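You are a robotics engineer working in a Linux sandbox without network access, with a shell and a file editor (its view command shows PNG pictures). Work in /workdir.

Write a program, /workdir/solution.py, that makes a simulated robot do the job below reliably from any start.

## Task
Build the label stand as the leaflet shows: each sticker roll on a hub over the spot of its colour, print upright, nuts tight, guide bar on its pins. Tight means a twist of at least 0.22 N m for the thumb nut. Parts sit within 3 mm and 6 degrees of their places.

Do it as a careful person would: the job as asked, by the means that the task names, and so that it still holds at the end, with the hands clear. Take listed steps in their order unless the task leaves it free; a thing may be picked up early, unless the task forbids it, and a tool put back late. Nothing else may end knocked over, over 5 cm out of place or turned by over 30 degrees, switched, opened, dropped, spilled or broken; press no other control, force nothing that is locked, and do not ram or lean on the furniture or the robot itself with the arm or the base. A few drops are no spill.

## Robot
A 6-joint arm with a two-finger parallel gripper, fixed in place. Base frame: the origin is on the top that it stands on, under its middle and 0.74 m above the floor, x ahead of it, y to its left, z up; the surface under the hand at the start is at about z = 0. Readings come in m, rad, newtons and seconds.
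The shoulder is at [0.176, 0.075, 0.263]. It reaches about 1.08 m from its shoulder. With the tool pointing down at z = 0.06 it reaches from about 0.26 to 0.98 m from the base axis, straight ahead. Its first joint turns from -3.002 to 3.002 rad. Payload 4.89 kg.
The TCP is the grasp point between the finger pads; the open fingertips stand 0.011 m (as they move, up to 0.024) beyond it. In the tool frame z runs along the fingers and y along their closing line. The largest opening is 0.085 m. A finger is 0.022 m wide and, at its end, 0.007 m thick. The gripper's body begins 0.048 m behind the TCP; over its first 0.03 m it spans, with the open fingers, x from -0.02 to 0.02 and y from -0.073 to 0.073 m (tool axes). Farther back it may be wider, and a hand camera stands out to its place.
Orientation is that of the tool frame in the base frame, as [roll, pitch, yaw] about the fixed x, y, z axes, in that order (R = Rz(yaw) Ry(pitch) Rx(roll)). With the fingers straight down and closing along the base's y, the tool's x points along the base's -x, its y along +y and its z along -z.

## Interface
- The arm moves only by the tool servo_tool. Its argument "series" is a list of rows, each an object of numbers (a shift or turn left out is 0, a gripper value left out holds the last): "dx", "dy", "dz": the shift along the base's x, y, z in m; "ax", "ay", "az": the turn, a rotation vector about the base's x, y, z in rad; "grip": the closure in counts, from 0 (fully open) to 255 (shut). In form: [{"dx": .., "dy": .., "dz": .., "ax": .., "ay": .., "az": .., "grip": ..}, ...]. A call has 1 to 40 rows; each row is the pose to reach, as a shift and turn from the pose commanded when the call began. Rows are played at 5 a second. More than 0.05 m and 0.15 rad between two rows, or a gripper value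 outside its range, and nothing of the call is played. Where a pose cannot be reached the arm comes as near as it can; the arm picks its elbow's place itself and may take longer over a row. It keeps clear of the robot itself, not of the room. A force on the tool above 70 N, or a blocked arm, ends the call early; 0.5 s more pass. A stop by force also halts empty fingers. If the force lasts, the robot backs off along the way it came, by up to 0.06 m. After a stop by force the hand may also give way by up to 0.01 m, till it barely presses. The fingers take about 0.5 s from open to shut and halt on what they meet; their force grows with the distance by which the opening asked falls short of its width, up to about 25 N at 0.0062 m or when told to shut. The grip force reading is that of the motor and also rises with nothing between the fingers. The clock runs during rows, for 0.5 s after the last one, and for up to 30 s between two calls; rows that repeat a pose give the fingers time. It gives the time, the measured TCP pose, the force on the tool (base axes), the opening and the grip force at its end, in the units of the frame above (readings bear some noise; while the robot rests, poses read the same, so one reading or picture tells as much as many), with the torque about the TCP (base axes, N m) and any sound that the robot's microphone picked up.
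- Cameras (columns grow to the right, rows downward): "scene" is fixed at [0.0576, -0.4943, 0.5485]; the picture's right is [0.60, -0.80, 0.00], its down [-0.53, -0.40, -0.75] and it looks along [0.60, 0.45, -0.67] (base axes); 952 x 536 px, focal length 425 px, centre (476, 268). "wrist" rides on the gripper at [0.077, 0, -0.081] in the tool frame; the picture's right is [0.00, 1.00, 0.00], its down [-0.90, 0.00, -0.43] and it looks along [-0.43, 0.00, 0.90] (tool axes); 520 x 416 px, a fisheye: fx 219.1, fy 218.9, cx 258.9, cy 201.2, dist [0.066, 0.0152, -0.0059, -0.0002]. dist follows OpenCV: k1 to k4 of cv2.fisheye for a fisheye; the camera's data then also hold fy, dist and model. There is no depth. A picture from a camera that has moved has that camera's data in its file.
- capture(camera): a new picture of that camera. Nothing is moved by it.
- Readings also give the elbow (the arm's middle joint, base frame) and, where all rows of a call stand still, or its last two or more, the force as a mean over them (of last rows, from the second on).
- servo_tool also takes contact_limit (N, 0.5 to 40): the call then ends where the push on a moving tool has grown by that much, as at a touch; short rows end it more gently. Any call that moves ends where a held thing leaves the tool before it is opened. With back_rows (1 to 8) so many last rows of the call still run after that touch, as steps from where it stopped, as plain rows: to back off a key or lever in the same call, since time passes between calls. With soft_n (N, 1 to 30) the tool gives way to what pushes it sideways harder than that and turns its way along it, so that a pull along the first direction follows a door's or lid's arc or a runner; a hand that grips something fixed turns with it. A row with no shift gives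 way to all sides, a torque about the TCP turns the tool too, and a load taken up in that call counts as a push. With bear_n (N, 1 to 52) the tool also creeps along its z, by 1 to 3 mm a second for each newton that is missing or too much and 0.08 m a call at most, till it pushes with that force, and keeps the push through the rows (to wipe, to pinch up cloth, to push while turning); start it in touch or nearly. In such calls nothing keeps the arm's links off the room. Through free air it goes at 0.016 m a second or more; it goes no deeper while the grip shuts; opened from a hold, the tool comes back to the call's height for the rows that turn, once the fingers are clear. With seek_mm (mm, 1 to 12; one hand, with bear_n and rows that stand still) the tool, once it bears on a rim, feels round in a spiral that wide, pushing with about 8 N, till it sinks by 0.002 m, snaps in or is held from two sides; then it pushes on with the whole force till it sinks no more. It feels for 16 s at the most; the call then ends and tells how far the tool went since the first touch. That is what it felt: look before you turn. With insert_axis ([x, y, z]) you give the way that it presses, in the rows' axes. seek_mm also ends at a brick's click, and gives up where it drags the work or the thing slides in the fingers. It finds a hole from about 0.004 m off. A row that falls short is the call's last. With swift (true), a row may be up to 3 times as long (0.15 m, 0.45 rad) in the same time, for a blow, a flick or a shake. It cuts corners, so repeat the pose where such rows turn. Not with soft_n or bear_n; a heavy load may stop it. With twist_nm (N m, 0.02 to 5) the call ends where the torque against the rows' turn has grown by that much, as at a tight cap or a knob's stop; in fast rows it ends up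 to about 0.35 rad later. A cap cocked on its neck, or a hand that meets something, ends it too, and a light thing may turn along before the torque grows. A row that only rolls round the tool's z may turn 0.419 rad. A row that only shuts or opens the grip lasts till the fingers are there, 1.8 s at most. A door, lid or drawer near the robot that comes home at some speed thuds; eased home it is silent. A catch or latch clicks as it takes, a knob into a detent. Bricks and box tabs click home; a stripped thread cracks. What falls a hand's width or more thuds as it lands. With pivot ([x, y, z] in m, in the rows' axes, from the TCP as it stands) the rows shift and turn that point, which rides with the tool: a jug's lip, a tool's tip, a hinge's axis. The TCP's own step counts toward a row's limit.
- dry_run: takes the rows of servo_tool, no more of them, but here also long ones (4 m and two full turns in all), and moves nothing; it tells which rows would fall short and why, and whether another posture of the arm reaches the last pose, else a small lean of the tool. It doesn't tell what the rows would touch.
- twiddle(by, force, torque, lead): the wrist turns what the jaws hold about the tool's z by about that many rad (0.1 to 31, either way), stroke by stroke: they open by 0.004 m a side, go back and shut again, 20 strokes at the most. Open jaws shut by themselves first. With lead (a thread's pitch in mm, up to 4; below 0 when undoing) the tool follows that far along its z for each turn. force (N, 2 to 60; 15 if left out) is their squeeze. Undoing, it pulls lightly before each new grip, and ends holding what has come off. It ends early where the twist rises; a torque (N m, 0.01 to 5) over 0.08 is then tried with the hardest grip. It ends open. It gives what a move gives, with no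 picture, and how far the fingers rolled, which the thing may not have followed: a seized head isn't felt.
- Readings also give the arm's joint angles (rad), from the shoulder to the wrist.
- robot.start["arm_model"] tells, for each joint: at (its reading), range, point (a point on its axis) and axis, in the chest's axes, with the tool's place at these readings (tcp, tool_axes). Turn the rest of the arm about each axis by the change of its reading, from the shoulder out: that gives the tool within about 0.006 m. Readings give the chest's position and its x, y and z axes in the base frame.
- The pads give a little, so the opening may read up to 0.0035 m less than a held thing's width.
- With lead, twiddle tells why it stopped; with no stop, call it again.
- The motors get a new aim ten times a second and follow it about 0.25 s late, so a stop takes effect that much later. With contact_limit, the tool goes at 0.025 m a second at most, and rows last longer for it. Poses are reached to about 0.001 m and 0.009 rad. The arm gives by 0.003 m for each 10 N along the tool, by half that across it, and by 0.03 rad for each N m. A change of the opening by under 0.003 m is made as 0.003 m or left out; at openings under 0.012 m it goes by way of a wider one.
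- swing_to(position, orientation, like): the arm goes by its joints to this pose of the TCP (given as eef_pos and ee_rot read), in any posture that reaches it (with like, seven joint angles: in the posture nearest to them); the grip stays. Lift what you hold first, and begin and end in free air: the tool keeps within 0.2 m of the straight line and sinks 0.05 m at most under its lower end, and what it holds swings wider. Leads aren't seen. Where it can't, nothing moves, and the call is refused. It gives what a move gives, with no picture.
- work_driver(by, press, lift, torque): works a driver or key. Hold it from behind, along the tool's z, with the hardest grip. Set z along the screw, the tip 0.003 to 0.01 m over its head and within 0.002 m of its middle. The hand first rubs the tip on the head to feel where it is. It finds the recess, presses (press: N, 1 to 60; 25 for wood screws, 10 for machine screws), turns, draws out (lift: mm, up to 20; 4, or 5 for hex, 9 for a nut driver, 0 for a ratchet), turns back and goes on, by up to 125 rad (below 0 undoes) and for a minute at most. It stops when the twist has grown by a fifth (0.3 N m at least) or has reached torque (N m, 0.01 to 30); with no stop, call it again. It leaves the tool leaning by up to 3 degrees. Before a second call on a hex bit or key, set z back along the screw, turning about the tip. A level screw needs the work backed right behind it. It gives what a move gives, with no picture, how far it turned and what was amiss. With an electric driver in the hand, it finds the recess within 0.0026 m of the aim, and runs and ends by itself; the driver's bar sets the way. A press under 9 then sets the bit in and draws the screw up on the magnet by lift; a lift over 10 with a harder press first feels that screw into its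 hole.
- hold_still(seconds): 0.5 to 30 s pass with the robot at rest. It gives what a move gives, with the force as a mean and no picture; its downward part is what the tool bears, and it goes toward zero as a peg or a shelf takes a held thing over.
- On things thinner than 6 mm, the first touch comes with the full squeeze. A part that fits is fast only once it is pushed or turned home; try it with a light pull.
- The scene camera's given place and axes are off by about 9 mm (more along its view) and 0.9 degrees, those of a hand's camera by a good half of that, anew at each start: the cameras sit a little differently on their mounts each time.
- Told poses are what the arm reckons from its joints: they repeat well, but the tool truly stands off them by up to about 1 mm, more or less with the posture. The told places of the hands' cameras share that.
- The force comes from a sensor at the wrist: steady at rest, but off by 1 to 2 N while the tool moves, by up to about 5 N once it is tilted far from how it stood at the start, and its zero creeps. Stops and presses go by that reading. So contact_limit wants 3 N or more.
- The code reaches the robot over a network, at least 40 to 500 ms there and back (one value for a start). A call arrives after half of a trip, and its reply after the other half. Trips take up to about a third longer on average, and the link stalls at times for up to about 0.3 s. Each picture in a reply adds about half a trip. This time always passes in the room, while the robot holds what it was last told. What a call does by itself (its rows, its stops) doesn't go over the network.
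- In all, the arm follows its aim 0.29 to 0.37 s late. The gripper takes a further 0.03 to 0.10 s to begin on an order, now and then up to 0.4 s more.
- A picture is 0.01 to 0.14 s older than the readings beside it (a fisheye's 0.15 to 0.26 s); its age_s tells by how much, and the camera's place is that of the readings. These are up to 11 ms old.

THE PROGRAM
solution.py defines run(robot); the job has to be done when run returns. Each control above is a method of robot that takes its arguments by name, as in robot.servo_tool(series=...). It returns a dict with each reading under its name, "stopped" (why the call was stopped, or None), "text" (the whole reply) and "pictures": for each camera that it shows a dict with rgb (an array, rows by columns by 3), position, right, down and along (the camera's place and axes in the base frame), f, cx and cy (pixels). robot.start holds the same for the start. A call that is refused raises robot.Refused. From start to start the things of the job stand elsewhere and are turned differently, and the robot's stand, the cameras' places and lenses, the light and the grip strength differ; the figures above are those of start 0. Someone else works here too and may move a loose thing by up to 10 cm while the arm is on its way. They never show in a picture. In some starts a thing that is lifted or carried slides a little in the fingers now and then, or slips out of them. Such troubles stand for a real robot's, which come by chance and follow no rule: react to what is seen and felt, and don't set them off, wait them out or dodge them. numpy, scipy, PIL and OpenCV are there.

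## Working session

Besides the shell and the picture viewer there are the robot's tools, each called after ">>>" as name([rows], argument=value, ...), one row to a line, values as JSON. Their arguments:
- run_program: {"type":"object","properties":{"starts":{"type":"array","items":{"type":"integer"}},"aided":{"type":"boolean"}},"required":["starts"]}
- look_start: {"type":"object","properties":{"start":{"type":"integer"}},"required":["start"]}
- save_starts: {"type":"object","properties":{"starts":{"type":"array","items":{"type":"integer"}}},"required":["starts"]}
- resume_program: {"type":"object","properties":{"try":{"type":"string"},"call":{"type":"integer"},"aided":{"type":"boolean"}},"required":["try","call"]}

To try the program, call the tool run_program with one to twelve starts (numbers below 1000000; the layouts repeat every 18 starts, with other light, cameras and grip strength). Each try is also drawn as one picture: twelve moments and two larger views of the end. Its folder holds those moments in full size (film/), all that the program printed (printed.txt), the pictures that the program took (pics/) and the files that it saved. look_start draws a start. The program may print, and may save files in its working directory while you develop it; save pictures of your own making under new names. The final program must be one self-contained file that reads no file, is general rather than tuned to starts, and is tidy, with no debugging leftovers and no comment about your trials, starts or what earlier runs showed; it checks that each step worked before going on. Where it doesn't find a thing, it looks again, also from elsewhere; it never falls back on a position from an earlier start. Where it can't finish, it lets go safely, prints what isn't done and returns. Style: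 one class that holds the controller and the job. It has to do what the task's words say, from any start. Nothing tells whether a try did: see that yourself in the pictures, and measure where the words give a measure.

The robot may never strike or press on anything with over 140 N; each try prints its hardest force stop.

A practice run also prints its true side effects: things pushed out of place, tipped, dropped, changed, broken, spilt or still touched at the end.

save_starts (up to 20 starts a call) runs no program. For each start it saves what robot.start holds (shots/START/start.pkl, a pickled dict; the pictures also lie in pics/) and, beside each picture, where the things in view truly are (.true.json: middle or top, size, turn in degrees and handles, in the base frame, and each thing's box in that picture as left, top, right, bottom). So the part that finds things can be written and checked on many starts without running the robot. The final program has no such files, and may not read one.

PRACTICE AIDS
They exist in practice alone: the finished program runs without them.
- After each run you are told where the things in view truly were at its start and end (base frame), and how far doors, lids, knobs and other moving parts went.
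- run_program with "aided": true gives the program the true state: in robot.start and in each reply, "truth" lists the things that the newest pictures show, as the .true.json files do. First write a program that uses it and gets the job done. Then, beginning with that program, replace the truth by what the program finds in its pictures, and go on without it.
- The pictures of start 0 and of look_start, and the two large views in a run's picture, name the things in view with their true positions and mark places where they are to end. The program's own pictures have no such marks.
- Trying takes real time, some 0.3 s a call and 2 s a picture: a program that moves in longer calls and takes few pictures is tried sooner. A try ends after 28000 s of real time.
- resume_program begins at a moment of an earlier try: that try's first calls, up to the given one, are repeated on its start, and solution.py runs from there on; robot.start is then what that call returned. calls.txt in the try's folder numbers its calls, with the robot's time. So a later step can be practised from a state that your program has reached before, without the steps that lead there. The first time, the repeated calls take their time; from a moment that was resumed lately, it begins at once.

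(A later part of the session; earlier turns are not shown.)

```bash
cd /workdir && ls && wc -l src/*.py && cat src/z_job.py
```

```text
__pycache__
build.sh
dev
mont.py
pics
runs
shots
solution.py
src
start0
view
   52 src/a_head.py
  167 src/b_geom.py
   90 src/c_stand.py
  204 src/d_parts.py
  110 src/d_z_fallen.py
   88 src/e_map.py
  658 src/z_job.py
 1369 total
# ---------------------------------------------------------------- the controller and the job

class LabelStandBuilder:
    """Steps raise RuntimeError where they didn't work; build() then clears up and takes them again."""

    def __init__(self, robot):
        self.robot = robot
        self.reading = robot.start
        self.aim, self.aim_axes = self.position, self.axes
        model = robot.start["arm_model"]
        points, axes = np.array(model["point"]), np.array(model["axis"])
        self.arm = SimpleNamespace(
            root=points[0] + robot.start["chest position"], aside=(points[6] - points[0]) @ axes[1],
            length=np.linalg.norm(np.cross(np.diff(points[[1, 3, 4]], axis=0), axes[1]), axis=1).sum(),
            wrist=(points[5] - points[6]) @ axes[5], hand=(model["tcp"] - points[5]) @ axes[6])
        wrist = make_view(robot.start["pictures"]["wrist"])
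        self.eye, self.gaze = (wrist.position - self.position) @ self.axes, wrist.axes[:, 2] @ self.axes
        self.mount = np.zeros(6)
        self.open_view = wrist.clear
        self.place = self.colours = self.grid = self.clutter = None
        self.loose = []     # parts on the table, in the robot's frame
        self.fitted = {}    # parts on the stand, in the stand's frame
        self.held = None    # the part in the fingers, in the tool's frame
        self.left_at = self.position    # where the hand last had to do with a part

    # ------------------------------------------------------------ moving

    @property
    def position(self):
        return np.array(self.reading["eef_pos"], float)

    @property
    def axes(self):
        return Rotation.from_euler("xyz", self.reading["ee_rot"]).as_matrix()

    def posture(self, position, axes):
        """The first and last joints' angles and the share of its length that the arm spans, for a tool pose."""
        wrist = position - self.arm.hand * axes[:, 2] - self.arm.root
        heading = np.arctan2(wrist[1], wrist[0]) - np.arcsin(min(1.0, self.arm.aside / np.hypot(*wrist[:2])))
        across = np.array([-np.sin(heading), np.cos(heading), 0.0])
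        outward = unit(np.cross(axes[:, 2], across))
        forearm_end = wrist - self.arm.wrist * outward - self.arm.aside * across
        return SimpleNamespace(heading=heading, roll=np.arctan2(outward @ axes[:, 1], -outward @ axes[:, 0]),
                               stretch=np.linalg.norm(forearm_end) / self.arm.length,
                               forearm_end=forearm_end + self.arm.root)

    def reachable(self, position, axes):
        posture = self.posture(position, axes)
        return 0.15 < posture.stretch < 0.99 and abs(posture.roll) < 2.85 and posture.forearm_end[2] > 0.15

    def within_reach(self, position, axes):
        """The point nearest to this one, towards or away from the robot, that leaves the elbow well bent."""
        position = np.array(position, float)
        for _ in range(100):
            stretch = self.posture(position, axes).stretch
            if 0.25 < stretch < 0.98:
                break
            position[:2] += np.sign(0.6 - stretch) * 0.005 * unit((position - self.arm.root)[:2])
        return position

    def unwound(self, position, axes):
        """The tool's yaw, tilt and lean, with the yaw counted the way that the last joint takes."""
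        angles, posture = tool_angles(axes), self.posture(position, axes)
        angles[0] = posture.heading - posture.roll + wrap(angles[0] - posture.heading + posture.roll)
        return angles

    def play(self, poses, **options):
        """Plays tool poses as rows; tells whether they were stopped."""
        rows = [dict(zip(("dx", "dy", "dz", "ax", "ay", "az"),
                         map(float, np.r_[position - self.aim, turn_between(self.aim_axes, axes)])))
                for position, axes in poses]
        self.reading = self.robot.servo_tool(series=rows, **options)
        stopped = bool(self.reading["stopped"])
        self.aim, self.aim_axes = poses[-1]
        if stopped or np.linalg.norm(self.aim - self.position) > 0.002:
            self.aim, self.aim_axes = self.position, self.axes
        if self.held and self.reading["opening"] < 0.5 * min(self.held.kind.width, self.held.kind.height):
            name, self.held, self.left_at = self.held.kind.name, None, self.position
            raise RuntimeError(f"the {name} slipped out of the fingers")
        return stopped

    def path(self, start, end, step):
        """Tool poses along a straight way between two."""
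        first, last = self.unwound(*start), self.unwound(*end)
        count = int(max(np.linalg.norm(end[0] - start[0]) / step, np.abs(last - first).sum() / 0.14)) + 1
        return [(start[0] + share * (end[0] - start[0]), tool_axes(*(first + share * (last - first))))
                for share in np.r_[(np.arange(count) + 0.5) / count, 1.0, 1.0]]

    def move(self, position, axes=None, step=0.04):
        """Goes straight through free air."""
        end = (np.array(position, float), self.aim_axes if axes is None else axes)
        poses = self.path((self.aim, self.aim_axes), end, min(step, 0.025) if self.held else step)
        for start in range(0, len(poses), 20):
            if self.play(poses[start:start + 20]):
                raise RuntimeError(f"a move was stopped: {self.reading['stopped']}")
        if np.linalg.norm(end[0] - self.position) > 0.004:
            raise RuntimeError("the arm fell short of a pose")

    def lower(self, z, force=5.0):
        """Goes straight down to a height or to a touch; tells whether it touched."""
        heights = np.linspace(self.aim[2], z, min(40, int(abs(self.aim[2] - z) / 0.004) + 2))[1:]
        return self.play([(np.r_[self.aim[:2], height], self.aim_axes) for height in heights], contact_limit=force)

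    def rise(self, z=HOVER_Z):
        if self.aim[2] < z - 0.002:
            self.move(np.r_[self.aim[:2], z], step=0.025)

    def travel(self, position, axes):
        """Goes level to a pose in the air; where something tall is near, it turns over or in front of the stand."""
        height = max(self.aim[2], position[2])
        self.rise(min(height, 0.2))
        start, end = (self.aim, self.aim_axes), (position, axes)
        if height > position[2] + 0.002:
            end = (self.within_reach(np.r_[position[:2], height], axes), axes)
        routes = [[start, end]]
        for point in placed([[0.0, 0.02, 0.0], [0.0, 0.14, 0.0]], self.place):
            turning = [(self.within_reach(np.r_[point[:2], height], held), held) for held in (self.aim_axes, axes)]
            routes.append([start, *turning, end])
        rooms = self.room_map()

        def clearance(route):
            poses = [pose for leg in zip(route, route[1:]) for pose in self.path(*leg, 0.03)]
            return min(0.04, *(self.gaps(rooms[[-1] * len(rooms)], pose, FULL_OPENING).min() for pose in poses))

        for pose in (routes[0] if height > TALL else max(routes, key=clearance))[1:]:
            self.move(*pose)
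        if end[0] is not position:
            self.move(position, axes)

    def set_fingers(self, opening):
        closure = float(np.clip(round(255 * (1 - opening / FULL_OPENING)), 0, 255))
        self.reading = self.robot.servo_tool(series=[{"grip": closure}] * 2)

    def let_go(self, gap=FINGER_GAP):
        self.held, self.left_at = None, self.position
        self.set_fingers(self.reading["opening"] + gap)

    # ------------------------------------------------------------ looking

    def look(self):
        """A wrist picture, with the pixels that the hand covers marked."""
        view = remounted(make_view(self.robot.capture(camera="wrist")["pictures"]["wrist"]), self.mount)
        view.clear = self.open_view.copy()
        opening = self.reading["opening"]
        if opening < 0.08:
            half, tip = opening / 2 + 0.001, fingertip_reach(opening) + 0.001
            for side in (-1, 1):
                corners = np.array([(x, side * y, z) for x in (-0.012, 0.012) for y, z in (
                    (half, tip), (half + 0.008, tip), (half + 0.03, -0.02), (0.075, -0.06), (0.016, -0.07))])
                pixels = project(view, corners @ self.axes.T + self.position).astype(np.int32)
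                cv2.fillConvexPoly(view.clear, cv2.convexHull(pixels), 0.0)
        return view

    def heading_to(self, point):
        return np.arctan2(point[1] - self.arm.root[1], point[0] - self.arm.root[0])

    def look_down_on(self, point, yaw):
        """Takes a picture from high over a point."""
        axes = tool_axes(yaw)
        self.rise()
        if self.aim[2] < SURVEY_Z - 0.01:
            self.move(self.within_reach(np.r_[self.aim[:2], SURVEY_Z], self.aim_axes))
        self.move(self.within_reach(np.r_[point[:2] - (axes @ self.eye)[:2], SURVEY_Z], axes), axes)
        return self.look()

    def sites(self, wide):
        """Points spread over the table round the stand."""
        corners = [(-0.2, 0.15, 0), (-0.2, -0.08, 0), (0.2, -0.08, 0), (0.2, 0.15, 0)]
        rim = [(0.34, 0.1, 0), (0.3, -0.12, 0), (0.0, -0.1, 0), (-0.3, -0.12, 0), (-0.25, 0.25, 0), (0.05, 0.28, 0)]
        return placed(rim if wide else corners, self.place)

    def look_around(self, wide=False):
        return [self.look_down_on(point, self.heading_to(point) - 1.2 * wide) for point in self.sites(wide)]

    def look_from_three_sides(self, point):
        """Pictures of a point for finding a fallen part, with what is known to be there left out."""
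        yaw = self.heading_to(point)
        eyes = placed([(-0.19, 0.0, 0.0), (0.03, 0.14, 0.0), (0.03, -0.14, 0.0)], np.r_[point, yaw])
        views = [self.look_down_on(eye, yaw) for eye in eyes]
        for view in views:
            view.blockers = self.on_stand()
            known = [on_part(part_outline(part, view), part) for part in view.blockers + self.loose]
            known.append(placed(stand_outline(view.position, self.place), self.place))
            view.channels = edge_channels(view, np.concatenate(known)[:, 0])
        return views

    def first_sight_of_stand(self):
        for camera in ("scene", "wrist"):
            sighting = find_bare_stand(make_view(self.robot.start["pictures"][camera]), self.arm.root, 1.1)
            if sighting:
                yield sighting
        heading = self.heading_to(self.robot.start["eef_pos"])
        for swing in (0.0, 0.4, -0.4, 0.8, -0.8):
            point = self.arm.root + turn(UP * (heading + swing)) @ [0.42, 0.0, 0.0]
            views = [self.look_down_on(point, heading + swing),
                     make_view(self.robot.capture(camera="scene")["pictures"]["scene"])]
            yield from filter(None, (find_bare_stand(view, self.arm.root, 1.1) for view in views))

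    def study_stand(self, sighting):
        """Looks at the bare stand from several sides, which also tells how the wrist camera really sits."""
        yaw = self.heading_to(sighting.place)
        views = [self.look_down_on(sighting.place[:3] - turn(UP * yaw) @ [0.08, 0.0, 0.0], yaw)]
        sighting = find_bare_stand(views[0], sighting.place, 0.35)
        if not sighting:
            return False
        for swing, tilt in ((1.5, 0.45), (1.2, -0.1), (-0.3, -0.1), (-1.6, 0.0), (-2.2, 0.5)):
            axes = tool_axes(yaw + swing, tilt)
            position = sighting.place[:3] + UP * PLATE_TOP - axes @ (self.eye + 0.25 * self.gaze)
            self.move(self.within_reach(position, axes), axes)
            views.append(self.look())
        self.place, self.colours = sighting.place, sighting.colours
        views += self.look_around()
        self.open_view = unobstructed(views)
        seen = []
        for view in views:
            view.clear = self.open_view
            sighting = find_bare_stand(view, self.place, 0.35)
            if sighting and np.linalg.norm(sighting.place[:2] - self.place[:2]) < 0.03:
                seen.append((view, sighting))
        if len(seen) < 7:
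            return False
        place, mount, support = calibrate(*zip(*seen))
        if support < 0.7:
            return False
        self.place, self.mount = place, mount
        self.grid = level_grid(place[:3], 0.6, MAP_CELL)
        self.take_stock([remounted(view, mount) for view in views])
        return True

    def on_stand(self):
        axes = turn(UP * self.place[3])
        return [new_part(part.kind, placed(part.origin, self.place), axes, part.colour)
                for part in self.fitted.values()]

    def in_hand(self):
        return new_part(self.held.kind, self.position + self.axes @ self.held.origin, self.axes @ self.held.axes,
                        self.held.colour)

    def note_held(self, part):
        self.held = new_part(part.kind, (part.origin - self.position) @ self.axes, self.axes.T @ part.axes, part.colour)
        self.held.support = part.support

    def follow_stand(self, view):
        """Updates the stand's place, as it is loose; tells whether the view agrees with it."""
        old = self.place
        for widen in (False, True):
            for self.place in find_moved_stand(view, old, self.colours) if widen else [old]:
                for spans in ((8, 5, 2.5), (2.5, 1.5)) if widen else ((5, 2.5, 1.5),):
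                    parts = self.on_stand() + ([self.in_hand()] if self.held else [])
                    self.place, support = track_stand(view, self.place, parts, spans, 0.01 * (widen or not self.held))
                if support is None and not widen:
                    self.place = old
                    return True
                if support is not None and support > (0.75 if widen else 0.6):
                    return True
        self.place = old
        return False

    def note_loose(self, view, kind, middle, reach):
        """Adds the loose parts of a kind that the view shows to the known ones, and gives them."""
        def on_stand(part):
            ray = unit(part.origin + UP * kind.height - view.position)
            return any(np.linalg.norm(np.cross(other.origin + UP * kind.height - view.position, ray)) < 0.015
                       for other in self.on_stand() if other.kind is kind)

        found = [part for part in find_parts(view, kind, middle, reach, self.place[2]) if not on_stand(part)]
        for part in reversed(found):
            self.loose = [other for other in self.loose if other.kind is not kind
                          or np.linalg.norm(other.origin - part.origin) > 0.03] + [part]
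        return found

    def take_stock(self, views):
        self.loose = []
        for view, kind in product(views, (HUB, ROLL, NUT, BAR)):
            self.note_loose(view, kind, view.position, 0.8 * view.position[2])
        self.clutter = clutter_heights(views, self.grid, self.place, self.known_heights() > 0)
< truncated lines 297-378 >
...0.3)

        along = part.axes[:, 0 if part.kind is BAR else 2]
        yaws = np.arctan2(along[1], along[0]) + np.linspace(0, 2 * np.pi, 2 if part.kind is BAR else 48, endpoint=False)
        options = [tool_axes(yaw, tilt) for yaw, tilt in product(yaws, np.arange(-4, 8) * 0.15)]
        poses = [(grip_point(part, axes), axes) for axes in options if abs(axes[:, 1] @ along) < 0.1]
        return self.roomiest(poses, part.kind.width + FINGER_GAP, part, tilt_left)[1]

    def pose_for(self, point, yaw):
        """The tool's pose that stands the held part on a point, as upright as the hand can hold it."""
        held = self.held
        axes = tool_axes(yaw, np.clip(upright_tilt(held.kind, held.axes), *TILT_RANGE))
        if held.kind is BAR:
            along = axes @ held.axes[:, 0]
            axes = turn(UP * wrap(self.place[3] - np.arctan2(along[1], along[0]), np.pi)) @ axes
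        part = new_part(held.kind, axes @ held.origin, axes @ held.axes)
        return point - np.r_[middle_of(part)[:2], lowest(part)], axes

    def free_spot(self):
        """A point of the table near the stand with room for the held part and the hand."""
        room = self.room_map()[0].astype(np.float32)
        if self.held.kind is BAR:
            ends = placed([[-BAR_HALF_LENGTH, 0, 0], [BAR_HALF_LENGTH, 0, 0]], self.place * [0, 0, 0, 1])[:, :2]
            stroke = cv2.line(np.zeros((65, 65), np.uint8), *np.round(ends / MAP_CELL + 32).astype(int).tolist(), 1)
            room = cv2.erode(room, stroke)
        reach = np.linalg.norm((self.grid - self.arm.root)[..., :2], axis=-1)
        score = np.minimum(room, 0.1) - 0.15 * np.linalg.norm(self.grid - placed([0.0, 0.1, 0.0], self.place), axis=-1)
        return self.grid[peaks(score - (np.abs(reach - 0.6) > 0.22), -9.0, 1, 1)[0]]

    # ------------------------------------------------------------ taking parts

    def choose(self, kind, colour):
        for wide in (None, False, True):
            if wide is not None:
                self.survey(wide)
            parts = [part for part in self.loose if part.kind is kind and part.colour == colour]
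            if parts:
                return min(parts, key=lambda part: np.linalg.norm(part.origin - self.arm.root))
        raise RuntimeError(f"no loose {kind.name} is to be seen")

    def hover_over(self, part):
        axes = self.plan_grip(part)
        target = grip_point(part, axes)
        self.travel(np.r_[target[:2], max(HOVER_Z, target[2] + 0.07)], axes)

    def fetch(self, kind, colour):
        """Takes a part from the table, looking at it again on the way in case that it was moved."""
        for _ in range(4):
            part = self.choose(kind, colour)
            self.hover_over(part)
            self.loose = [other for other in self.loose if other is not part]
            self.left_at = part.origin
            for seen in self.note_loose(self.look(), kind, part.origin, 0.16):
                if (np.linalg.norm(seen.origin - part.origin) < 0.01 and abs(seen.axes[:, 0] @ part.axes[:, 1]) < 0.05
                        and seen.colour == colour):
                    self.loose = [other for other in self.loose if other is not seen]
                    if self.grip(seen):
                        return
                    break
        raise RuntimeError(f"the {kind.name} could not be taken")

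    def retrieve(self, kind, colour):
        """Takes a part that was dropped or set aside; one that has fallen over is first stood up on the table."""
        for _ in range(6):
            part, views = self.search(kind, colour)
            if not part:
                return
            self.clutter *= (distance_to(part_heights(part, self.grid) > 0) > 0.015) | (self.clutter >= TALL)
            self.left_at = middle_of(part)
            self.hover_over(part)
            close = self.look()
            close.blockers = self.on_stand()
            if self.grip(fit_part(views + [close], part, [0.003] * 3 + [0.05] * 3, (3, 2, 1.5))):
                if self.in_hand().axes[2, 2] > 0.995:
                    return
                self.clear_up()
        raise RuntimeError(f"the {kind.name} could not be stood up")

    def grip(self, part):
        """Goes down on a part that lies under the hand and takes it; tells whether it is held."""
        kind, axes = part.kind, self.aim_axes
        if kind is BAR:
            axes = turn(UP * wrap(np.arctan2(part.axes[1, 0], part.axes[0, 0]) - tool_angles(axes)[0], np.pi)) @ axes
        spread = [0.003, 0.003, 0.0, 0.0, 0.0, 0.02 * (kind is BAR)]
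        target = grip_point(part, axes)
        self.set_fingers(kind.width + FINGER_GAP)
        self.move(np.r_[target[:2], self.aim[2]], axes)
        blocked = self.lower(target[2] + 0.04)
        view = self.look()
        view.blockers = self.on_stand()
        part = fit_part([view], part, spread, (6, 3, 1.5))
        if not blocked and part.support > 0.45:
            target = grip_point(part, axes)
            self.move(np.r_[target[:2], self.aim[2]])
            self.lower(target[2])
            if self.position[2] < target[2] + 0.4 * (kind.height - kind.tips):
                self.set_fingers(0.0)
                if abs(self.reading["opening"] - kind.width + 0.001) < 0.004:
                    view = self.look()
                    part = fit_part([view], squared_up(part, self.position, self.axes), spread, (6, 3, 1.5))
                    self.note_held(right_way_up([view], part))
                    return True
                self.set_fingers(kind.width + FINGER_GAP)
        self.rise()
        self.set_fingers(FULL_OPENING)
        return False

    # ------------------------------------------------------------ placing parts

    def lift(self):
        """Raises the held part so that it clears the stand even if it slides down to the fingertips."""
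        slide = self.held.kind.height - self.held.kind.tips
        self.rise(self.aim[2] + self.place[2] + NUT_SEAT + NUT.height + slide - lowest(self.in_hand()))

    def carry_over(self, point):
        yaws = tool_angles(self.aim_axes)[0] + np.linspace(-np.pi, np.pi, 24, endpoint=False)
        position, axes = self.roomiest([self.pose_for(point, yaw) for yaw in yaws], self.held.kind.width + FINGER_GAP)
        self.lift()
        self.travel(np.r_[position[:2], self.aim[2]], axes)

    def line_up(self, seat):
        """Holds the part just over its peg, by what the camera shows of both."""
        above = np.r_[seat[:2], self.held.kind.entry + 0.006]
        yaw = tool_angles(self.aim_axes)[0]
        for _ in range(5):
            view = self.look()
            self.measure_held(view)
            if not self.follow_stand(view):
                raise RuntimeError("the stand is not where it was")
            position, axes = self.pose_for(placed(above, self.place), yaw)
            near = np.linalg.norm(position - self.position) < 0.003
            self.move(np.r_[position[:2], max(position[2], self.aim[2])], axes, step=0.02)
            if near and self.in_hand().axes[2, 2] > 0.999:
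                return
            self.lower(position[2])
        raise RuntimeError(f"the {self.held.kind.name} could not be lined up")

    def slide_on(self, seat):
        """Lowers the held part over its peg, feeling for the bore if need be, and lets it go."""
        kind = self.held.kind
        # The linkage would meet the middle nut, so the bar slides the last of its way by itself.
        aim = self.place[2] + seat[2] + (0.006 if kind is BAR else -0.003)

        def entered():
            self.lower(self.aim[2] + aim - self.in_hand().origin[2])
            return self.place[2] + kind.entry - self.in_hand().origin[2] > min(0.012, 0.7 * (kind.entry - kind.rest))

        if not entered():
            self.play([(self.aim, self.aim_axes)] * 3, bear_n=8, seek_mm=3)
            self.aim, self.aim_axes = self.position, self.axes
            if not entered():
                raise RuntimeError(f"the {kind.name} didn't go over its peg")
        self.let_go(FINGER_GAP / 2 if kind is BAR else FINGER_GAP)

    def set_down(self):
        """Puts the held part on a free spot of the table."""
        spot = self.free_spot()
        self.rise(HOVER_Z + 0.015)
        self.carry_over(spot)
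        self.lower(self.aim[2] + spot[2] - 0.01 - lowest(self.in_hand()))
        part = self.in_hand()
        self.let_go()
        if part.kind is BAR and abs(part.axes[2, 2]) < 0.5:
            self.tip_bar_over()

    def tip_bar_over(self):
        """Turns the bar that lies between the fingers onto its next face, with a pad against its upper edge."""
        opening, side = 0.06, self.aim_axes[:, 1]
        start = self.aim + side * (opening / 2 - BAR.radius - 0.001)
        start[2] = self.place[2] + BAR.height - 0.003 + fingertip_reach(opening)
        self.set_fingers(opening)
        self.move(start, tool_axes(tool_angles(self.aim_axes)[0]), step=0.01)
        self.move(start + side * 0.01 + UP * 0.004, step=0.002)
        self.move(start + side * 0.026 + UP * 0.004, step=0.002)

    def height_on_stand(self, kind, colour, seat):
        """Looks how high a part sits over its seat; None where it isn't seen there."""
        self.rise()
        above = np.r_[placed(seat, self.place)[:2], HOVER_Z]
        yaws = tool_angles(self.aim_axes)[0] + np.linspace(-np.pi, np.pi, 12, endpoint=False)
        if kind is NUT:
            yaws = [self.posture(above, TOOL_DOWN).heading + 1.2]
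        self.travel(*self.roomiest([(above, tool_axes(yaw)) for yaw in yaws], FULL_OPENING))
        self.set_fingers(FULL_OPENING)
        view = self.look()
        if not self.follow_stand(view):
            self.survey()
            raise RuntimeError("the stand was moved")
        home = placed(seat, self.place)
        if kind is BAR:
            view.blockers = [part for part in self.on_stand() if part.kind is not BAR]
        fits = [fit_part([view], new_part(kind, home + UP * rise, turn(UP * self.place[3]), colour),
                         [0.0003, 0.0003, 0.004, 0.0, 0.0, 0.0], (4, 2, 1.5)) for rise in (0.0, 0.006)]
        best = max(fits, key=lambda part: part.support)
        if best.support < 0.44 or np.linalg.norm((best.origin - home)[:2]) > 0.003:
            return None
        return best.origin[2] - home[2]

    def tighten(self, point):
        """Runs the nut down its thread, from an upright tool on the stud's axis, till it is tight."""
        target = grip_point(new_part(NUT, point), self.aim_axes)
        self.set_fingers(NUT.width + FINGER_GAP)
        self.move(target + UP * 0.025, step=0.02)
        if self.lower(target[2]):
            raise RuntimeError("the fingers didn't get round the nut")
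        for _ in range(5):
            self.reading = self.robot.twiddle(by=6 * np.pi, force=15, torque=NUT_TORQUE, lead=NUT_PITCH_MM)
            self.aim, self.aim_axes = self.position, self.axes
            if self.reading["stopped"]:
                break
        if "torque asked" not in (self.reading["stopped"] or ""):
            raise RuntimeError("the nut didn't come tight")

    def press_bar_home(self):
        """Feels with the fingertips, between the rolls, that the bar lies on both shoulders."""
        tops = placed([[x * STUD_PITCH, PIN_Y, BAR.rest + BAR.height + fingertip_reach(0.0)] for x in (-0.5, 0.5)],
                      self.place)
        _, axes = self.roomiest([(tops[0], tool_axes(self.place[3] + half)) for half in (0.0, np.pi)], 0.0)
        self.set_fingers(0.0)
        for top in tops:
            self.travel(top + UP * 0.04, axes)
            if not self.lower(top[2] - 0.005) or abs(self.position[2] - top[2]) > 0.0025:
                raise RuntimeError("the guide bar doesn't lie on its pins' shoulders")

    # ------------------------------------------------------------ the job

    def fit(self, kind, index, again):
        """Puts one part in its place and checks it there; a repeated step first looks how far it had come."""
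        colour = self.colours[index] if kind is ROLL else None
        seat = np.array([0.0, PIN_Y, kind.rest]) if kind is BAR else stud_points(kind.rest)[index]
        home = np.r_[seat[:2], NUT_SEAT] if kind is NUT else seat

        def on_peg(allowed=seat[2] - home[2] + 0.004):
            self.fitted[kind.name, index] = new_part(kind, home, colour=colour)
            height = self.height_on_stand(kind, colour, home)
            if height is None or height > allowed:
                del self.fitted[kind.name, index]
                return None
            return placed(home + UP * height, self.place)

        point = on_peg() if again else None
        if point is None:
            if again:
                self.retrieve(kind, colour)
            if not self.held:
                self.fetch(kind, colour)
            if self.in_hand().axes[2, 2] < 0.9:
                raise RuntimeError(f"the {kind.name} is the wrong way up")
            self.lift()
            self.measure_held(self.look())
            self.carry_over(placed(seat, self.place))
            self.line_up(seat)
            self.slide_on(seat)
            point = on_peg()
        if point is not None and kind is NUT:
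            self.tighten(point)
            point = on_peg(0.0035)
        if point is None:
            raise RuntimeError(f"the {kind.name} doesn't sit in its place")
        if kind is BAR:
            self.press_bar_home()

    def clear_up(self):
        """Frees the hand and lifts it."""
        try:
            if self.held:
                self.set_down()
        except RuntimeError as trouble:
            print(f"While setting a part down, {trouble}.")
            if self.held:
                self.lower(fingertip_reach(0.0))
                self.let_go()
        self.rise()
        self.set_fingers(FULL_OPENING)

    def build(self):
        steps = [*product((HUB, ROLL, NUT), range(3)), (BAR, 1)]
        failures = 0
        while steps and failures < 6:
            try:
                if failures:
                    self.clear_up()
                if self.clutter is None:
                    if not any(map(self.study_stand, self.first_sight_of_stand())):
                        raise RuntimeError("the stand was not found")
                    failures = 0
                self.fit(*steps[0], again=failures > 0)
                steps, failures = steps[1:], 0
            except (RuntimeError, self.robot.Refused) as trouble:
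                print(f"Step for the {steps[0][0].name}: {trouble}.")
                failures += 1
        try:
            self.clear_up()
            self.move(self.within_reach(np.r_[self.aim[:2], SURVEY_Z], self.aim_axes))
        except (RuntimeError, self.robot.Refused) as trouble:
            print(f"While drawing the hand back, {trouble}.")
        print("Not done: " + ", ".join(kind.name for kind, _ in steps) if steps else "The label stand is built.")


def run(robot):
    LabelStandBuilder(robot).build()
```

```bash
cd /workdir && sed -n 295,385p src/z_job.py
```

```text
            views = self.look_from_three_sides(site)
            for offset in sorted(product((0.0, -0.1, 0.1), repeat=2), key=np.linalg.norm):
                part, near = unknown(views, site[:2] + offset), views
                if part and any(offset):
                    near = self.look_from_three_sides(middle_of(part))
                    part = unknown(near, middle_of(part))
                if part:
                    return part, near
        return None, []

    def measure_held(self, view):
        """Finds how the part sits in the fingers now."""
        part = find_held(view, self.in_hand(), self.axes)
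        if part is None:
            raise RuntimeError(f"the {self.held.kind.name} is not seen in the fingers")
        self.note_held(part)

    # ------------------------------------------------------------ planning

    def known_heights(self, without=None):
        local = (self.grid - self.place[:3]) @ turn(UP * self.place[3])
        x, y = np.abs(local[..., 0]), local[..., 1]
        layers = [PLATE_TOP * ((x < PLATE_HALF_LENGTH) & (y > PLATE_BACK) & (y < PLATE_FRONT)),
                  PIN_TOP * (np.hypot(x - PIN_X, y - PIN_Y) < 0.008),
                  STUD_TOP * (np.minimum(np.hypot(x, y), np.hypot(x - STUD_PITCH, y)) < 0.006)]
        parts = [part for part in self.loose + self.on_stand() if part is not without]
        return np.max(layers + [part_heights(part, self.grid) for part in parts], axis=0)

    def room_map(self, without=None):
        """For each of the map's levels, the cells' distances from whatever stands higher."""
        heights = np.maximum(self.known_heights(without), self.clutter)
        return np.array([distance_to(heights > level) for level in MAP_LEVELS])

    def gaps(self, rooms, pose, opening):
        """The room beside each of the hand's balls and, last, beside the end of the forearm."""
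        balls = hand_balls(opening)
        centres = np.r_[balls[:, :3] @ pose[1].T + pose[0], [self.posture(*pose).forearm_end]]
        radii = np.r_[balls[:, 3], 0.0]
        columns, rows = np.round((centres - self.grid[0, 0])[:, :2] / MAP_CELL).astype(int).clip(0, len(self.grid) - 1).T
        levels = np.maximum(np.searchsorted(MAP_LEVELS, centres[:, 2] - radii) - 1, 0)
        return np.where(centres[:, 2] - radii > self.place[2], rooms[levels, rows, columns] - radii, -0.1)

    def roomiest(self, poses, opening, without=None, surcharge=lambda axes: 0.0):
        """Of several tool poses, the one in reach that leaves the hand most room and needs least turning."""
        rooms = self.room_map(without)
        wanted = np.r_[0.01 + 0.5 * hand_balls(opening)[:, 3], 0.02]
        yaw = self.unwound(self.aim, self.aim_axes)[0]

        def cost(pose):
            crowding = np.sum(np.clip(1 - self.gaps(rooms, pose, opening) / wanted, 0, None) ** 2)
            turning = abs(self.unwound(*pose)[0] - yaw)
            return crowding + 0.2 * turning + 12 * np.arccos(min(1.0, -pose[1][2, 2])) + surcharge(pose[1])

        poses = [(position, axes) for position, axes in poses
                 if self.reachable(position, axes) and self.reachable(np.r_[position[:2], HOVER_Z + 0.015], axes)]
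        if not poses:
            raise RuntimeError("a place is out of the arm's reach")
        return min(poses, key=cost)

    def plan_grip(self, part):
        """The tool's axes for taking a part. It is tilted to reach far, or so that it can right a fallen part."""
        def tilt_left(axes):
            tilt = upright_tilt(part.kind, axes.T @ part.axes)
            return 30 * max(0.0, abs(tilt - np.clip(tilt, *TILT_RANGE)) - 0.3)

        along = part.axes[:, 0 if part.kind is BAR else 2]
        yaws = np.arctan2(along[1], along[0]) + np.linspace(0, 2 * np.pi, 2 if part.kind is BAR else 48, endpoint=False)
        options = [tool_axes(yaw, tilt) for yaw, tilt in product(yaws, np.arange(-4, 8) * 0.15)]
        poses = [(grip_point(part, axes), axes) for axes in options if abs(axes[:, 1] @ along) < 0.1]
        return self.roomiest(poses, part.kind.width + FINGER_GAP, part, tilt_left)[1]

    def pose_for(self, point, yaw):
        """The tool's pose that stands the held part on a point, as upright as the hand can hold it."""
        held = self.held
        axes = tool_axes(yaw, np.clip(upright_tilt(held.kind, held.axes), *TILT_RANGE))
        if held.kind is BAR:
            along = axes @ held.axes[:, 0]
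            axes = turn(UP * wrap(self.place[3] - np.arctan2(along[1], along[0]), np.pi)) @ axes
        part = new_part(held.kind, axes @ held.origin, axes @ held.axes)
        return point - np.r_[middle_of(part)[:2], lowest(part)], axes

    def free_spot(self):
        """A point of the table near the stand with room for the held part and the hand."""
        room = self.room_map()[0].astype(np.float32)
        if self.held.kind is BAR:
            ends = placed([[-BAR_HALF_LENGTH, 0, 0], [BAR_HALF_LENGTH, 0, 0]], self.place * [0, 0, 0, 1])[:, :2]
            stroke = cv2.line(np.zeros((65, 65), np.uint8), *np.round(ends / MAP_CELL + 32).astype(int).tolist(), 1)
            room = cv2.erode(room, stroke)
        reach = np.linalg.norm((self.grid - self.arm.root)[..., :2], axis=-1)
        score = np.minimum(room, 0.1) - 0.15 * np.linalg.norm(self.grid - placed([0.0, 0.1, 0.0], self.place), axis=-1)
        return self.grid[peaks(score - (np.abs(reach - 0.6) > 0.22), -9.0, 1, 1)[0]]
```

```bash
cd /workdir && cat src/a_head.py src/e_map.py src/d_z_fallen.py
```

```text
"""Builds the label stand: three hubs, three sticker rolls, three thumb nuts, then the guide bar.

Lengths are in metres and angles in radians. A place is an array [x, y, z, yaw].
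"""
from itertools import combinations, permutations, product
from types import SimpleNamespace

import cv2
import numpy as np
from scipy.ndimage import gaussian_filter1d
from scipy.optimize import least_squares
from scipy.spatial.transform import Rotation

# The stand's frame lies on the table under the middle stud: x along the studs, y towards the pins.
PLATE_BOTTOM, PLATE_TOP, SPOT_TOP = 0.004, 0.0116, 0.013
PLATE_HALF_LENGTH = 0.128
PLATE_BACK, PLATE_FRONT = -0.040, 0.068
SPOT_RADIUS = 0.036
STUD_PITCH = 0.085
STUD_TOP = 0.073
PIN_X, PIN_Y, PIN_SHOULDER, PIN_TOP = 0.112, 0.054, 0.027, 0.048
BAR_HALF_LENGTH = 0.124
HUES = {"red": 0.0, "yellow": 48.0, "green": 135.0}

# A part's frame lies in the middle of its underside. Round parts are stacks of (radius, bottom, top).
# The fingertips reach down to tips; on the stand the bore meets its peg at entry, and the part rests at rest.
HUB = SimpleNamespace(name="hub", stack=[(0.029, 0.0, 0.004), (0.0116, 0.004, 0.046)], bore=0.005, radius=0.029,
                      height=0.046, width=0.0236, tips=0.012, entry=STUD_TOP, rest=SPOT_TOP)
ROLL = SimpleNamespace(name="roll", stack=[(0.0269, 0.0, 0.040)], bore=0.0126, radius=0.027,
                       height=0.040, width=0.054, tips=0.012, entry=0.059, rest=0.017)
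NUT = SimpleNamespace(name="nut", stack=[(0.014, 0.0, 0.0044), (0.0186, 0.0044, 0.018)], bore=0.0044, radius=0.019,
                      height=0.018, width=0.038, tips=0.0035, entry=STUD_TOP, rest=0.066)
BAR = SimpleNamespace(name="guide bar", bore=0.0046, radius=0.009,
                      height=0.018, width=0.018, tips=0.005, entry=PIN_TOP, rest=PIN_SHOULDER)
LABEL_MARGIN = 0.0023
NUT_SEAT = 0.059
NUT_PITCH_MM = 1.25
NUT_TORQUE = 0.34

FULL_OPENING = 0.0853
FINGER_GAP = 0.014
HOVER_Z = 0.135
SURVEY_Z = 0.31
MAP_CELL = 0.004
MAP_LEVELS = np.array([0.002, 0.015, 0.032, 0.05, 0.065, 0.09])
TALL = 0.28
TILT_RANGE = (-0.55, 1.05)

UP = np.array([0.0, 0.0, 1.0])
TOOL_DOWN = np.diag([-1.0, 1.0, -1.0])


# ---------------------------------------------------------------- room for the hand

def bare_table(view, grid, sure):
    """The grid's cells that look like the table does at most of the sure cells, and the cells in view."""
    rgb, shown = from_above(view, grid)
    if (sure & shown).sum() < 500:
        return np.zeros((2, *shown.shape), bool)
    shade = np.log(cv2.GaussianBlur(rgb, (0, 0), 0.7) + 8)
    shade -= np.median(shade[sure & shown], axis=0)
    light = shade.mean(2)
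    tint = np.linalg.norm(shade - light[..., None], axis=2)
    rough = np.hypot(*np.gradient(light))
    plain = (tint < 0.035 + 0.03 * np.abs(light)) & (light > -0.8) & (rough < 0.06)
    sunlit = (light > 0.1) & ((shade[..., 0] > shade[..., 2] - 0.02) | (rgb[..., 0] > 240))
    return shown & (plain | sunlit), shown


def clutter_heights(views, grid, place, known):
    """A height for whatever else takes up the table: wide things count as tall, narrow ones as low."""
    x, y, _ = np.moveaxis((grid - place[:3]) @ turn(UP * place[3]), -1, 0)
    sure = (np.abs(x) < 0.25) & (np.abs(y - 0.05) < 0.17) & ~known
    bare, shown = np.sum([bare_table(view, grid, sure) for view in views], axis=0)

    def wider_than(mask, width):
        disc = cv2.getStructuringElement(cv2.MORPH_ELLIPSE, (round(width / MAP_CELL) | 1,) * 2)
        return cv2.morphologyEx(mask.astype(np.uint8), cv2.MORPH_OPEN, disc)

    taken = wider_than((bare < 0.5 * shown + 0.01) & (distance_to(known) > 0.01), 0.012) > 0
    return np.where(distance_to(wider_than(taken, 0.15) > 0) < 0.035, TALL, 0.03) * taken


def distance_to(mask):
    """Each cell's distance from the mask; negative inside of it."""
    outside, inside = (cv2.distanceTransform(m.astype(np.uint8), cv2.DIST_L2, 5) for m in (~mask, mask))
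    return np.clip((outside - inside) * MAP_CELL, -1.0, 1.0)


def part_heights(part, grid):
    """The height that a part takes up over each cell."""
    bulk = as_stack(part)
    points = on_part(np.concatenate([circle(ring, z, count=96)[:, 0] for radius, low, high in bulk.stack
                                     for ring in np.arange(radius - 0.002, 0.0, -0.002)
                                     for z in np.arange(high, low, -0.002)]), bulk)
    columns, rows = np.round((points - grid[0, 0])[:, :2] / MAP_CELL).astype(int).clip(0, len(grid) - 1).T
    heights = np.zeros(grid.shape[:2])
    np.maximum.at(heights, (rows, columns), points[:, 2])
    return heights


def fingertip_reach(opening):
    """How far the fingertips stand beyond the TCP: they swing on links of 57 mm."""
    return np.sqrt(0.057 ** 2 - (opening / 2 - 0.006) ** 2) - 0.033


def hand_balls(opening):
    """The hand as balls (x, y, z, radius) in the tool's frame: fingertips, linkages, camera and wrist."""
    half, tip = opening / 2, fingertip_reach(opening)
    fingers = [[(x * 0.007, y * (half + 0.004), tip - 0.004, 0.005), (x * 0.006, y * (half + 0.016), -0.028, 0.014),
                (0.0, y * 0.055, -0.062, 0.022)] for x, y in product((-1, 1), repeat=2)]
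    return np.concatenate(fingers + [[(0.085, 0, -0.095, 0.035), (-0.055, 0, -0.14, 0.035), (0, 0, -0.11, 0.045),
                                      (0, 0, -0.19, 0.05), (0, 0, -0.26, 0.06)]])


def grip_point(part, axes):
    """Where the TCP has to be to take a part with the tool's axes so."""
    kind = part.kind
    middle = on_part(UP * (kind.tips + kind.height) / 2, part)
    tips = max(middle[2] - 0.017, lowest(part) + (kind.tips if part.axes[2, 2] > 0.8 else NUT.tips))
    height = tips - fingertip_reach(kind.width) * axes[2, 2] + 0.011 * abs(axes[2, 0])
    towards_camera = 0.008 * unit(axes[:, 0] * [1, 1, 0]) * (kind is BAR)
    return middle + axes[:, 2] * (height - middle[2]) / axes[2, 2] + towards_camera


def upright_tilt(kind, axes):
    """The tool's tilt at which a part with these axes, in the tool's frame, stands upright."""
    return np.arctan(axes[2, 0] / axes[0, 0]) if kind is BAR else np.arctan2(axes[0, 2], -axes[2, 2])


def squared_up(part, position, axes):
    """The part as the closing pads leave it: midway between them and flat against them."""
    across, along = axes[:, 1], part.axes[:, 0 if part.kind is BAR else 2]
    turned = turn(np.cross(across, along) * (across @ along)) @ part.axes
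    if part.kind is BAR:
        turned = turned @ turn([wrap(np.arctan2(across @ turned[:, 2], across @ turned[:, 1]), np.pi / 2), 0.0, 0.0])
    middle = middle_of(part) - across * ((middle_of(part) - position) @ across)
    return new_part(part.kind, middle - turned[:, 2] * part.kind.height / 2, turned, part.colour)


# ---------------------------------------------------------------- finding a part that has fallen

def edge_channels(view, known):
    """For each of eight directions, how clearly the pixels lie near such an edge; known points are left out."""
    down, right = np.gradient(np.log(view.smooth + 10), axis=(0, 1))
    doubled = ((right + 1j * down) ** 2).sum(2)
    strength = (np.clip(np.sqrt(np.abs(doubled)) / 0.06 - 0.2, 0, 1) * view.clear).astype(np.float32)
    for pixel in np.round(project(view, known)).astype(int).tolist():
        cv2.circle(strength, pixel, 2, 0.0, -1)
    channels = np.array([cv2.GaussianBlur(cv2.dilate(strength * np.sin(np.angle(doubled) / 2 - k * np.pi / 8) ** 8,
                                                     np.ones((3, 3))), (0, 0), 1.2) for k in range(8)], np.float32)
    return channels - 0.5 * np.roll(channels, 4, axis=0)


def attitudes(kind):
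    """The ways in which a part may lie, about evenly spread."""
    if kind is BAR:
        angles = product(np.arange(0, np.pi, 0.05), (-0.3, -0.15, 0.0, 0.15, 0.3))
    else:
        angles = [(yaw, tilt) for tilt in np.arange(0, 3.2 if kind is HUB else 1.6, np.pi / 12)
                  for yaw in np.linspace(0, 2 * np.pi, 1 + round(23 * abs(np.sin(tilt))), endpoint=False)]
    return Rotation.from_euler("ZY", list(angles)).as_matrix()


def guess_fallen(views, kind, middle, floor):
    """The poses within 5 cm of a point in which the part's outline meets most edges in all of the views."""
    offsets = np.concatenate([level_grid(UP * z, 0.052, 0.004).reshape(-1, 3) for z in np.arange(-0.012, 0.013, 0.006)])
    centres = [np.r_[middle[:2], floor + z] for z in (0.02, 0.05, 0.08)]
    width = views[0].clear.shape[1]
    shifts = [[np.round(project(view, centre + offsets) - project(view, centre)).astype(np.int32) @ np.int32([1, width])
               for view in views] for centre in centres]
    guesses = []
    for axes in attitudes(kind):
        parts = [new_part(kind, centre - axes[:, 2] * kind.height / 2, axes) for centre in centres]
        outlines = [part_outline(parts[0], view)[::2] for view in views]
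        for part, part_shifts in zip(parts, shifts):
            score = -1.0 * (lowest(part) + offsets[:, 2] < floor - 0.006)
            for view, outline, shift in zip(views, outlines, part_shifts):
                start, end = np.moveaxis(project(view, on_part(outline, part)), 1, 0)
                channel = np.round(np.arctan2(*(end - start).T[::-1]) * 8 / np.pi) % 8
                index = (channel * view.clear.size + np.round(start) @ [1, width]).astype(np.int32)
                score = score + view.channels.take(index[:, None] + shift, mode="clip").mean(0) / len(views)
            guesses.append((score.max(), new_part(kind, part.origin + offsets[score.argmax()], axes)))
    chosen = []
    for _, part in sorted(guesses, key=lambda guess: -guess[0]):
        if sum(np.linalg.norm(middle_of(part) - middle_of(other)) < 0.015 for other in chosen) < 4 and len(chosen) < 16:
            chosen.append(part)
    return chosen


def has_its_shade(view, part):
    """The share of the part's bulk that shows in the shade of its kind."""
    bulk = as_stack(part)
    radius, low, high = bulk.stack[-1]
    points = np.concatenate([circle(0.7 * radius, z, count=8)[:, 0] for z in np.linspace(low, high, 9)[1:-1]])
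    rgb = sample(view.rgb, project(view, on_part(points, bulk)))
    light = rgb.max(1) / np.median(view.rgb.max(2)[view.clear > 0])
    if part.kind is ROLL:
        return min(1.0, 1.6 * coloured(rgb, part.colour).mean())
    if part.kind is NUT:
        return np.mean((light < 0.6) & (saturation(rgb) < 0.4) | brassy(rgb))
    return np.mean((light > 0.35) & (saturation(rgb) < 0.35))


def saturation(rgb):
    return np.ptp(rgb, axis=-1) / (rgb.max(-1) + 1)


def brassy(rgb):
    return (saturation(rgb) > 0.4) & (rgb[..., 0] > rgb[..., 1]) & (rgb[..., 1] > 0.6 * rgb[..., 0])


def right_way_up(views, part):
    """The part, turned over if the views show that it is: a nut's brass is below, a label's headline above."""
    evidence = 0.0
    for view in views:
        eye = unit((view.position - middle_of(part)) @ part.axes)
        if part.kind is NUT:
            face = ring_colours(view, part, 0.009, part.kind.height + 0.002 if eye[2] > 0 else 0.002)
            evidence += eye[2] * (1 - 3 * brassy(face).mean())
        elif part.kind is ROLL and np.hypot(*eye[:2]) > 0.3:
            angle, z = np.meshgrid(np.arctan2(eye[1], eye[0]) + np.linspace(-0.8, 0.8, 44),
                                   [0.012, 0.014, 0.016, 0.024, 0.026, 0.028])
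            side = np.stack([ROLL.radius * np.cos(angle), ROLL.radius * np.sin(angle), z], -1)
            shade = np.log(sample(view.rgb, project(view, on_part(side, part))) + 10)
            lower, upper = np.abs(shade - gaussian_filter1d(shade, 4, axis=1)).reshape(2, -1).mean(1) + 0.01
            evidence += np.hypot(*eye[:2]) * np.log(upper / lower)
    if evidence > -0.1:
        return part
    _, low, high = part.kind.stack[-1]
    return new_part(part.kind, on_part(UP * (low + high), part), part.axes * [1, -1, -1], part.colour)


def find_fallen(views, kind, colour, middle, floor):
    """The parts of a kind near a point, however they lie, the clearest first."""
    spread, found = [0.005] * 3 + [0.15] * 3, []
    for part in guess_fallen(views, kind, middle, floor):
        part.colour = colour
        if np.mean([has_its_shade(view, part) for view in views]) < 0.4:
            continue
        part = fit_part(views, right_way_up(views, fit_part(views, part, spread, (6, 4, 2))), spread, (3, 2, 1.5))
        if kind is BAR and not any(looks_right(view, part) for view in views):
            axes = part.axes @ turn([np.pi / 2, 0.0, 0.0])
            part = fit_part(views, new_part(BAR, middle_of(part) - axes[:, 2] * BAR.radius, axes), spread, (2, 1.5))
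        if (part.support > 0.55 and part.seen > 0.4 and lowest(part) > floor - 0.005
                and np.mean([has_its_shade(view, part) for view in views]) > 0.55):
            found.append(part)
    return sorted(found, key=lambda part: -part.support)
```

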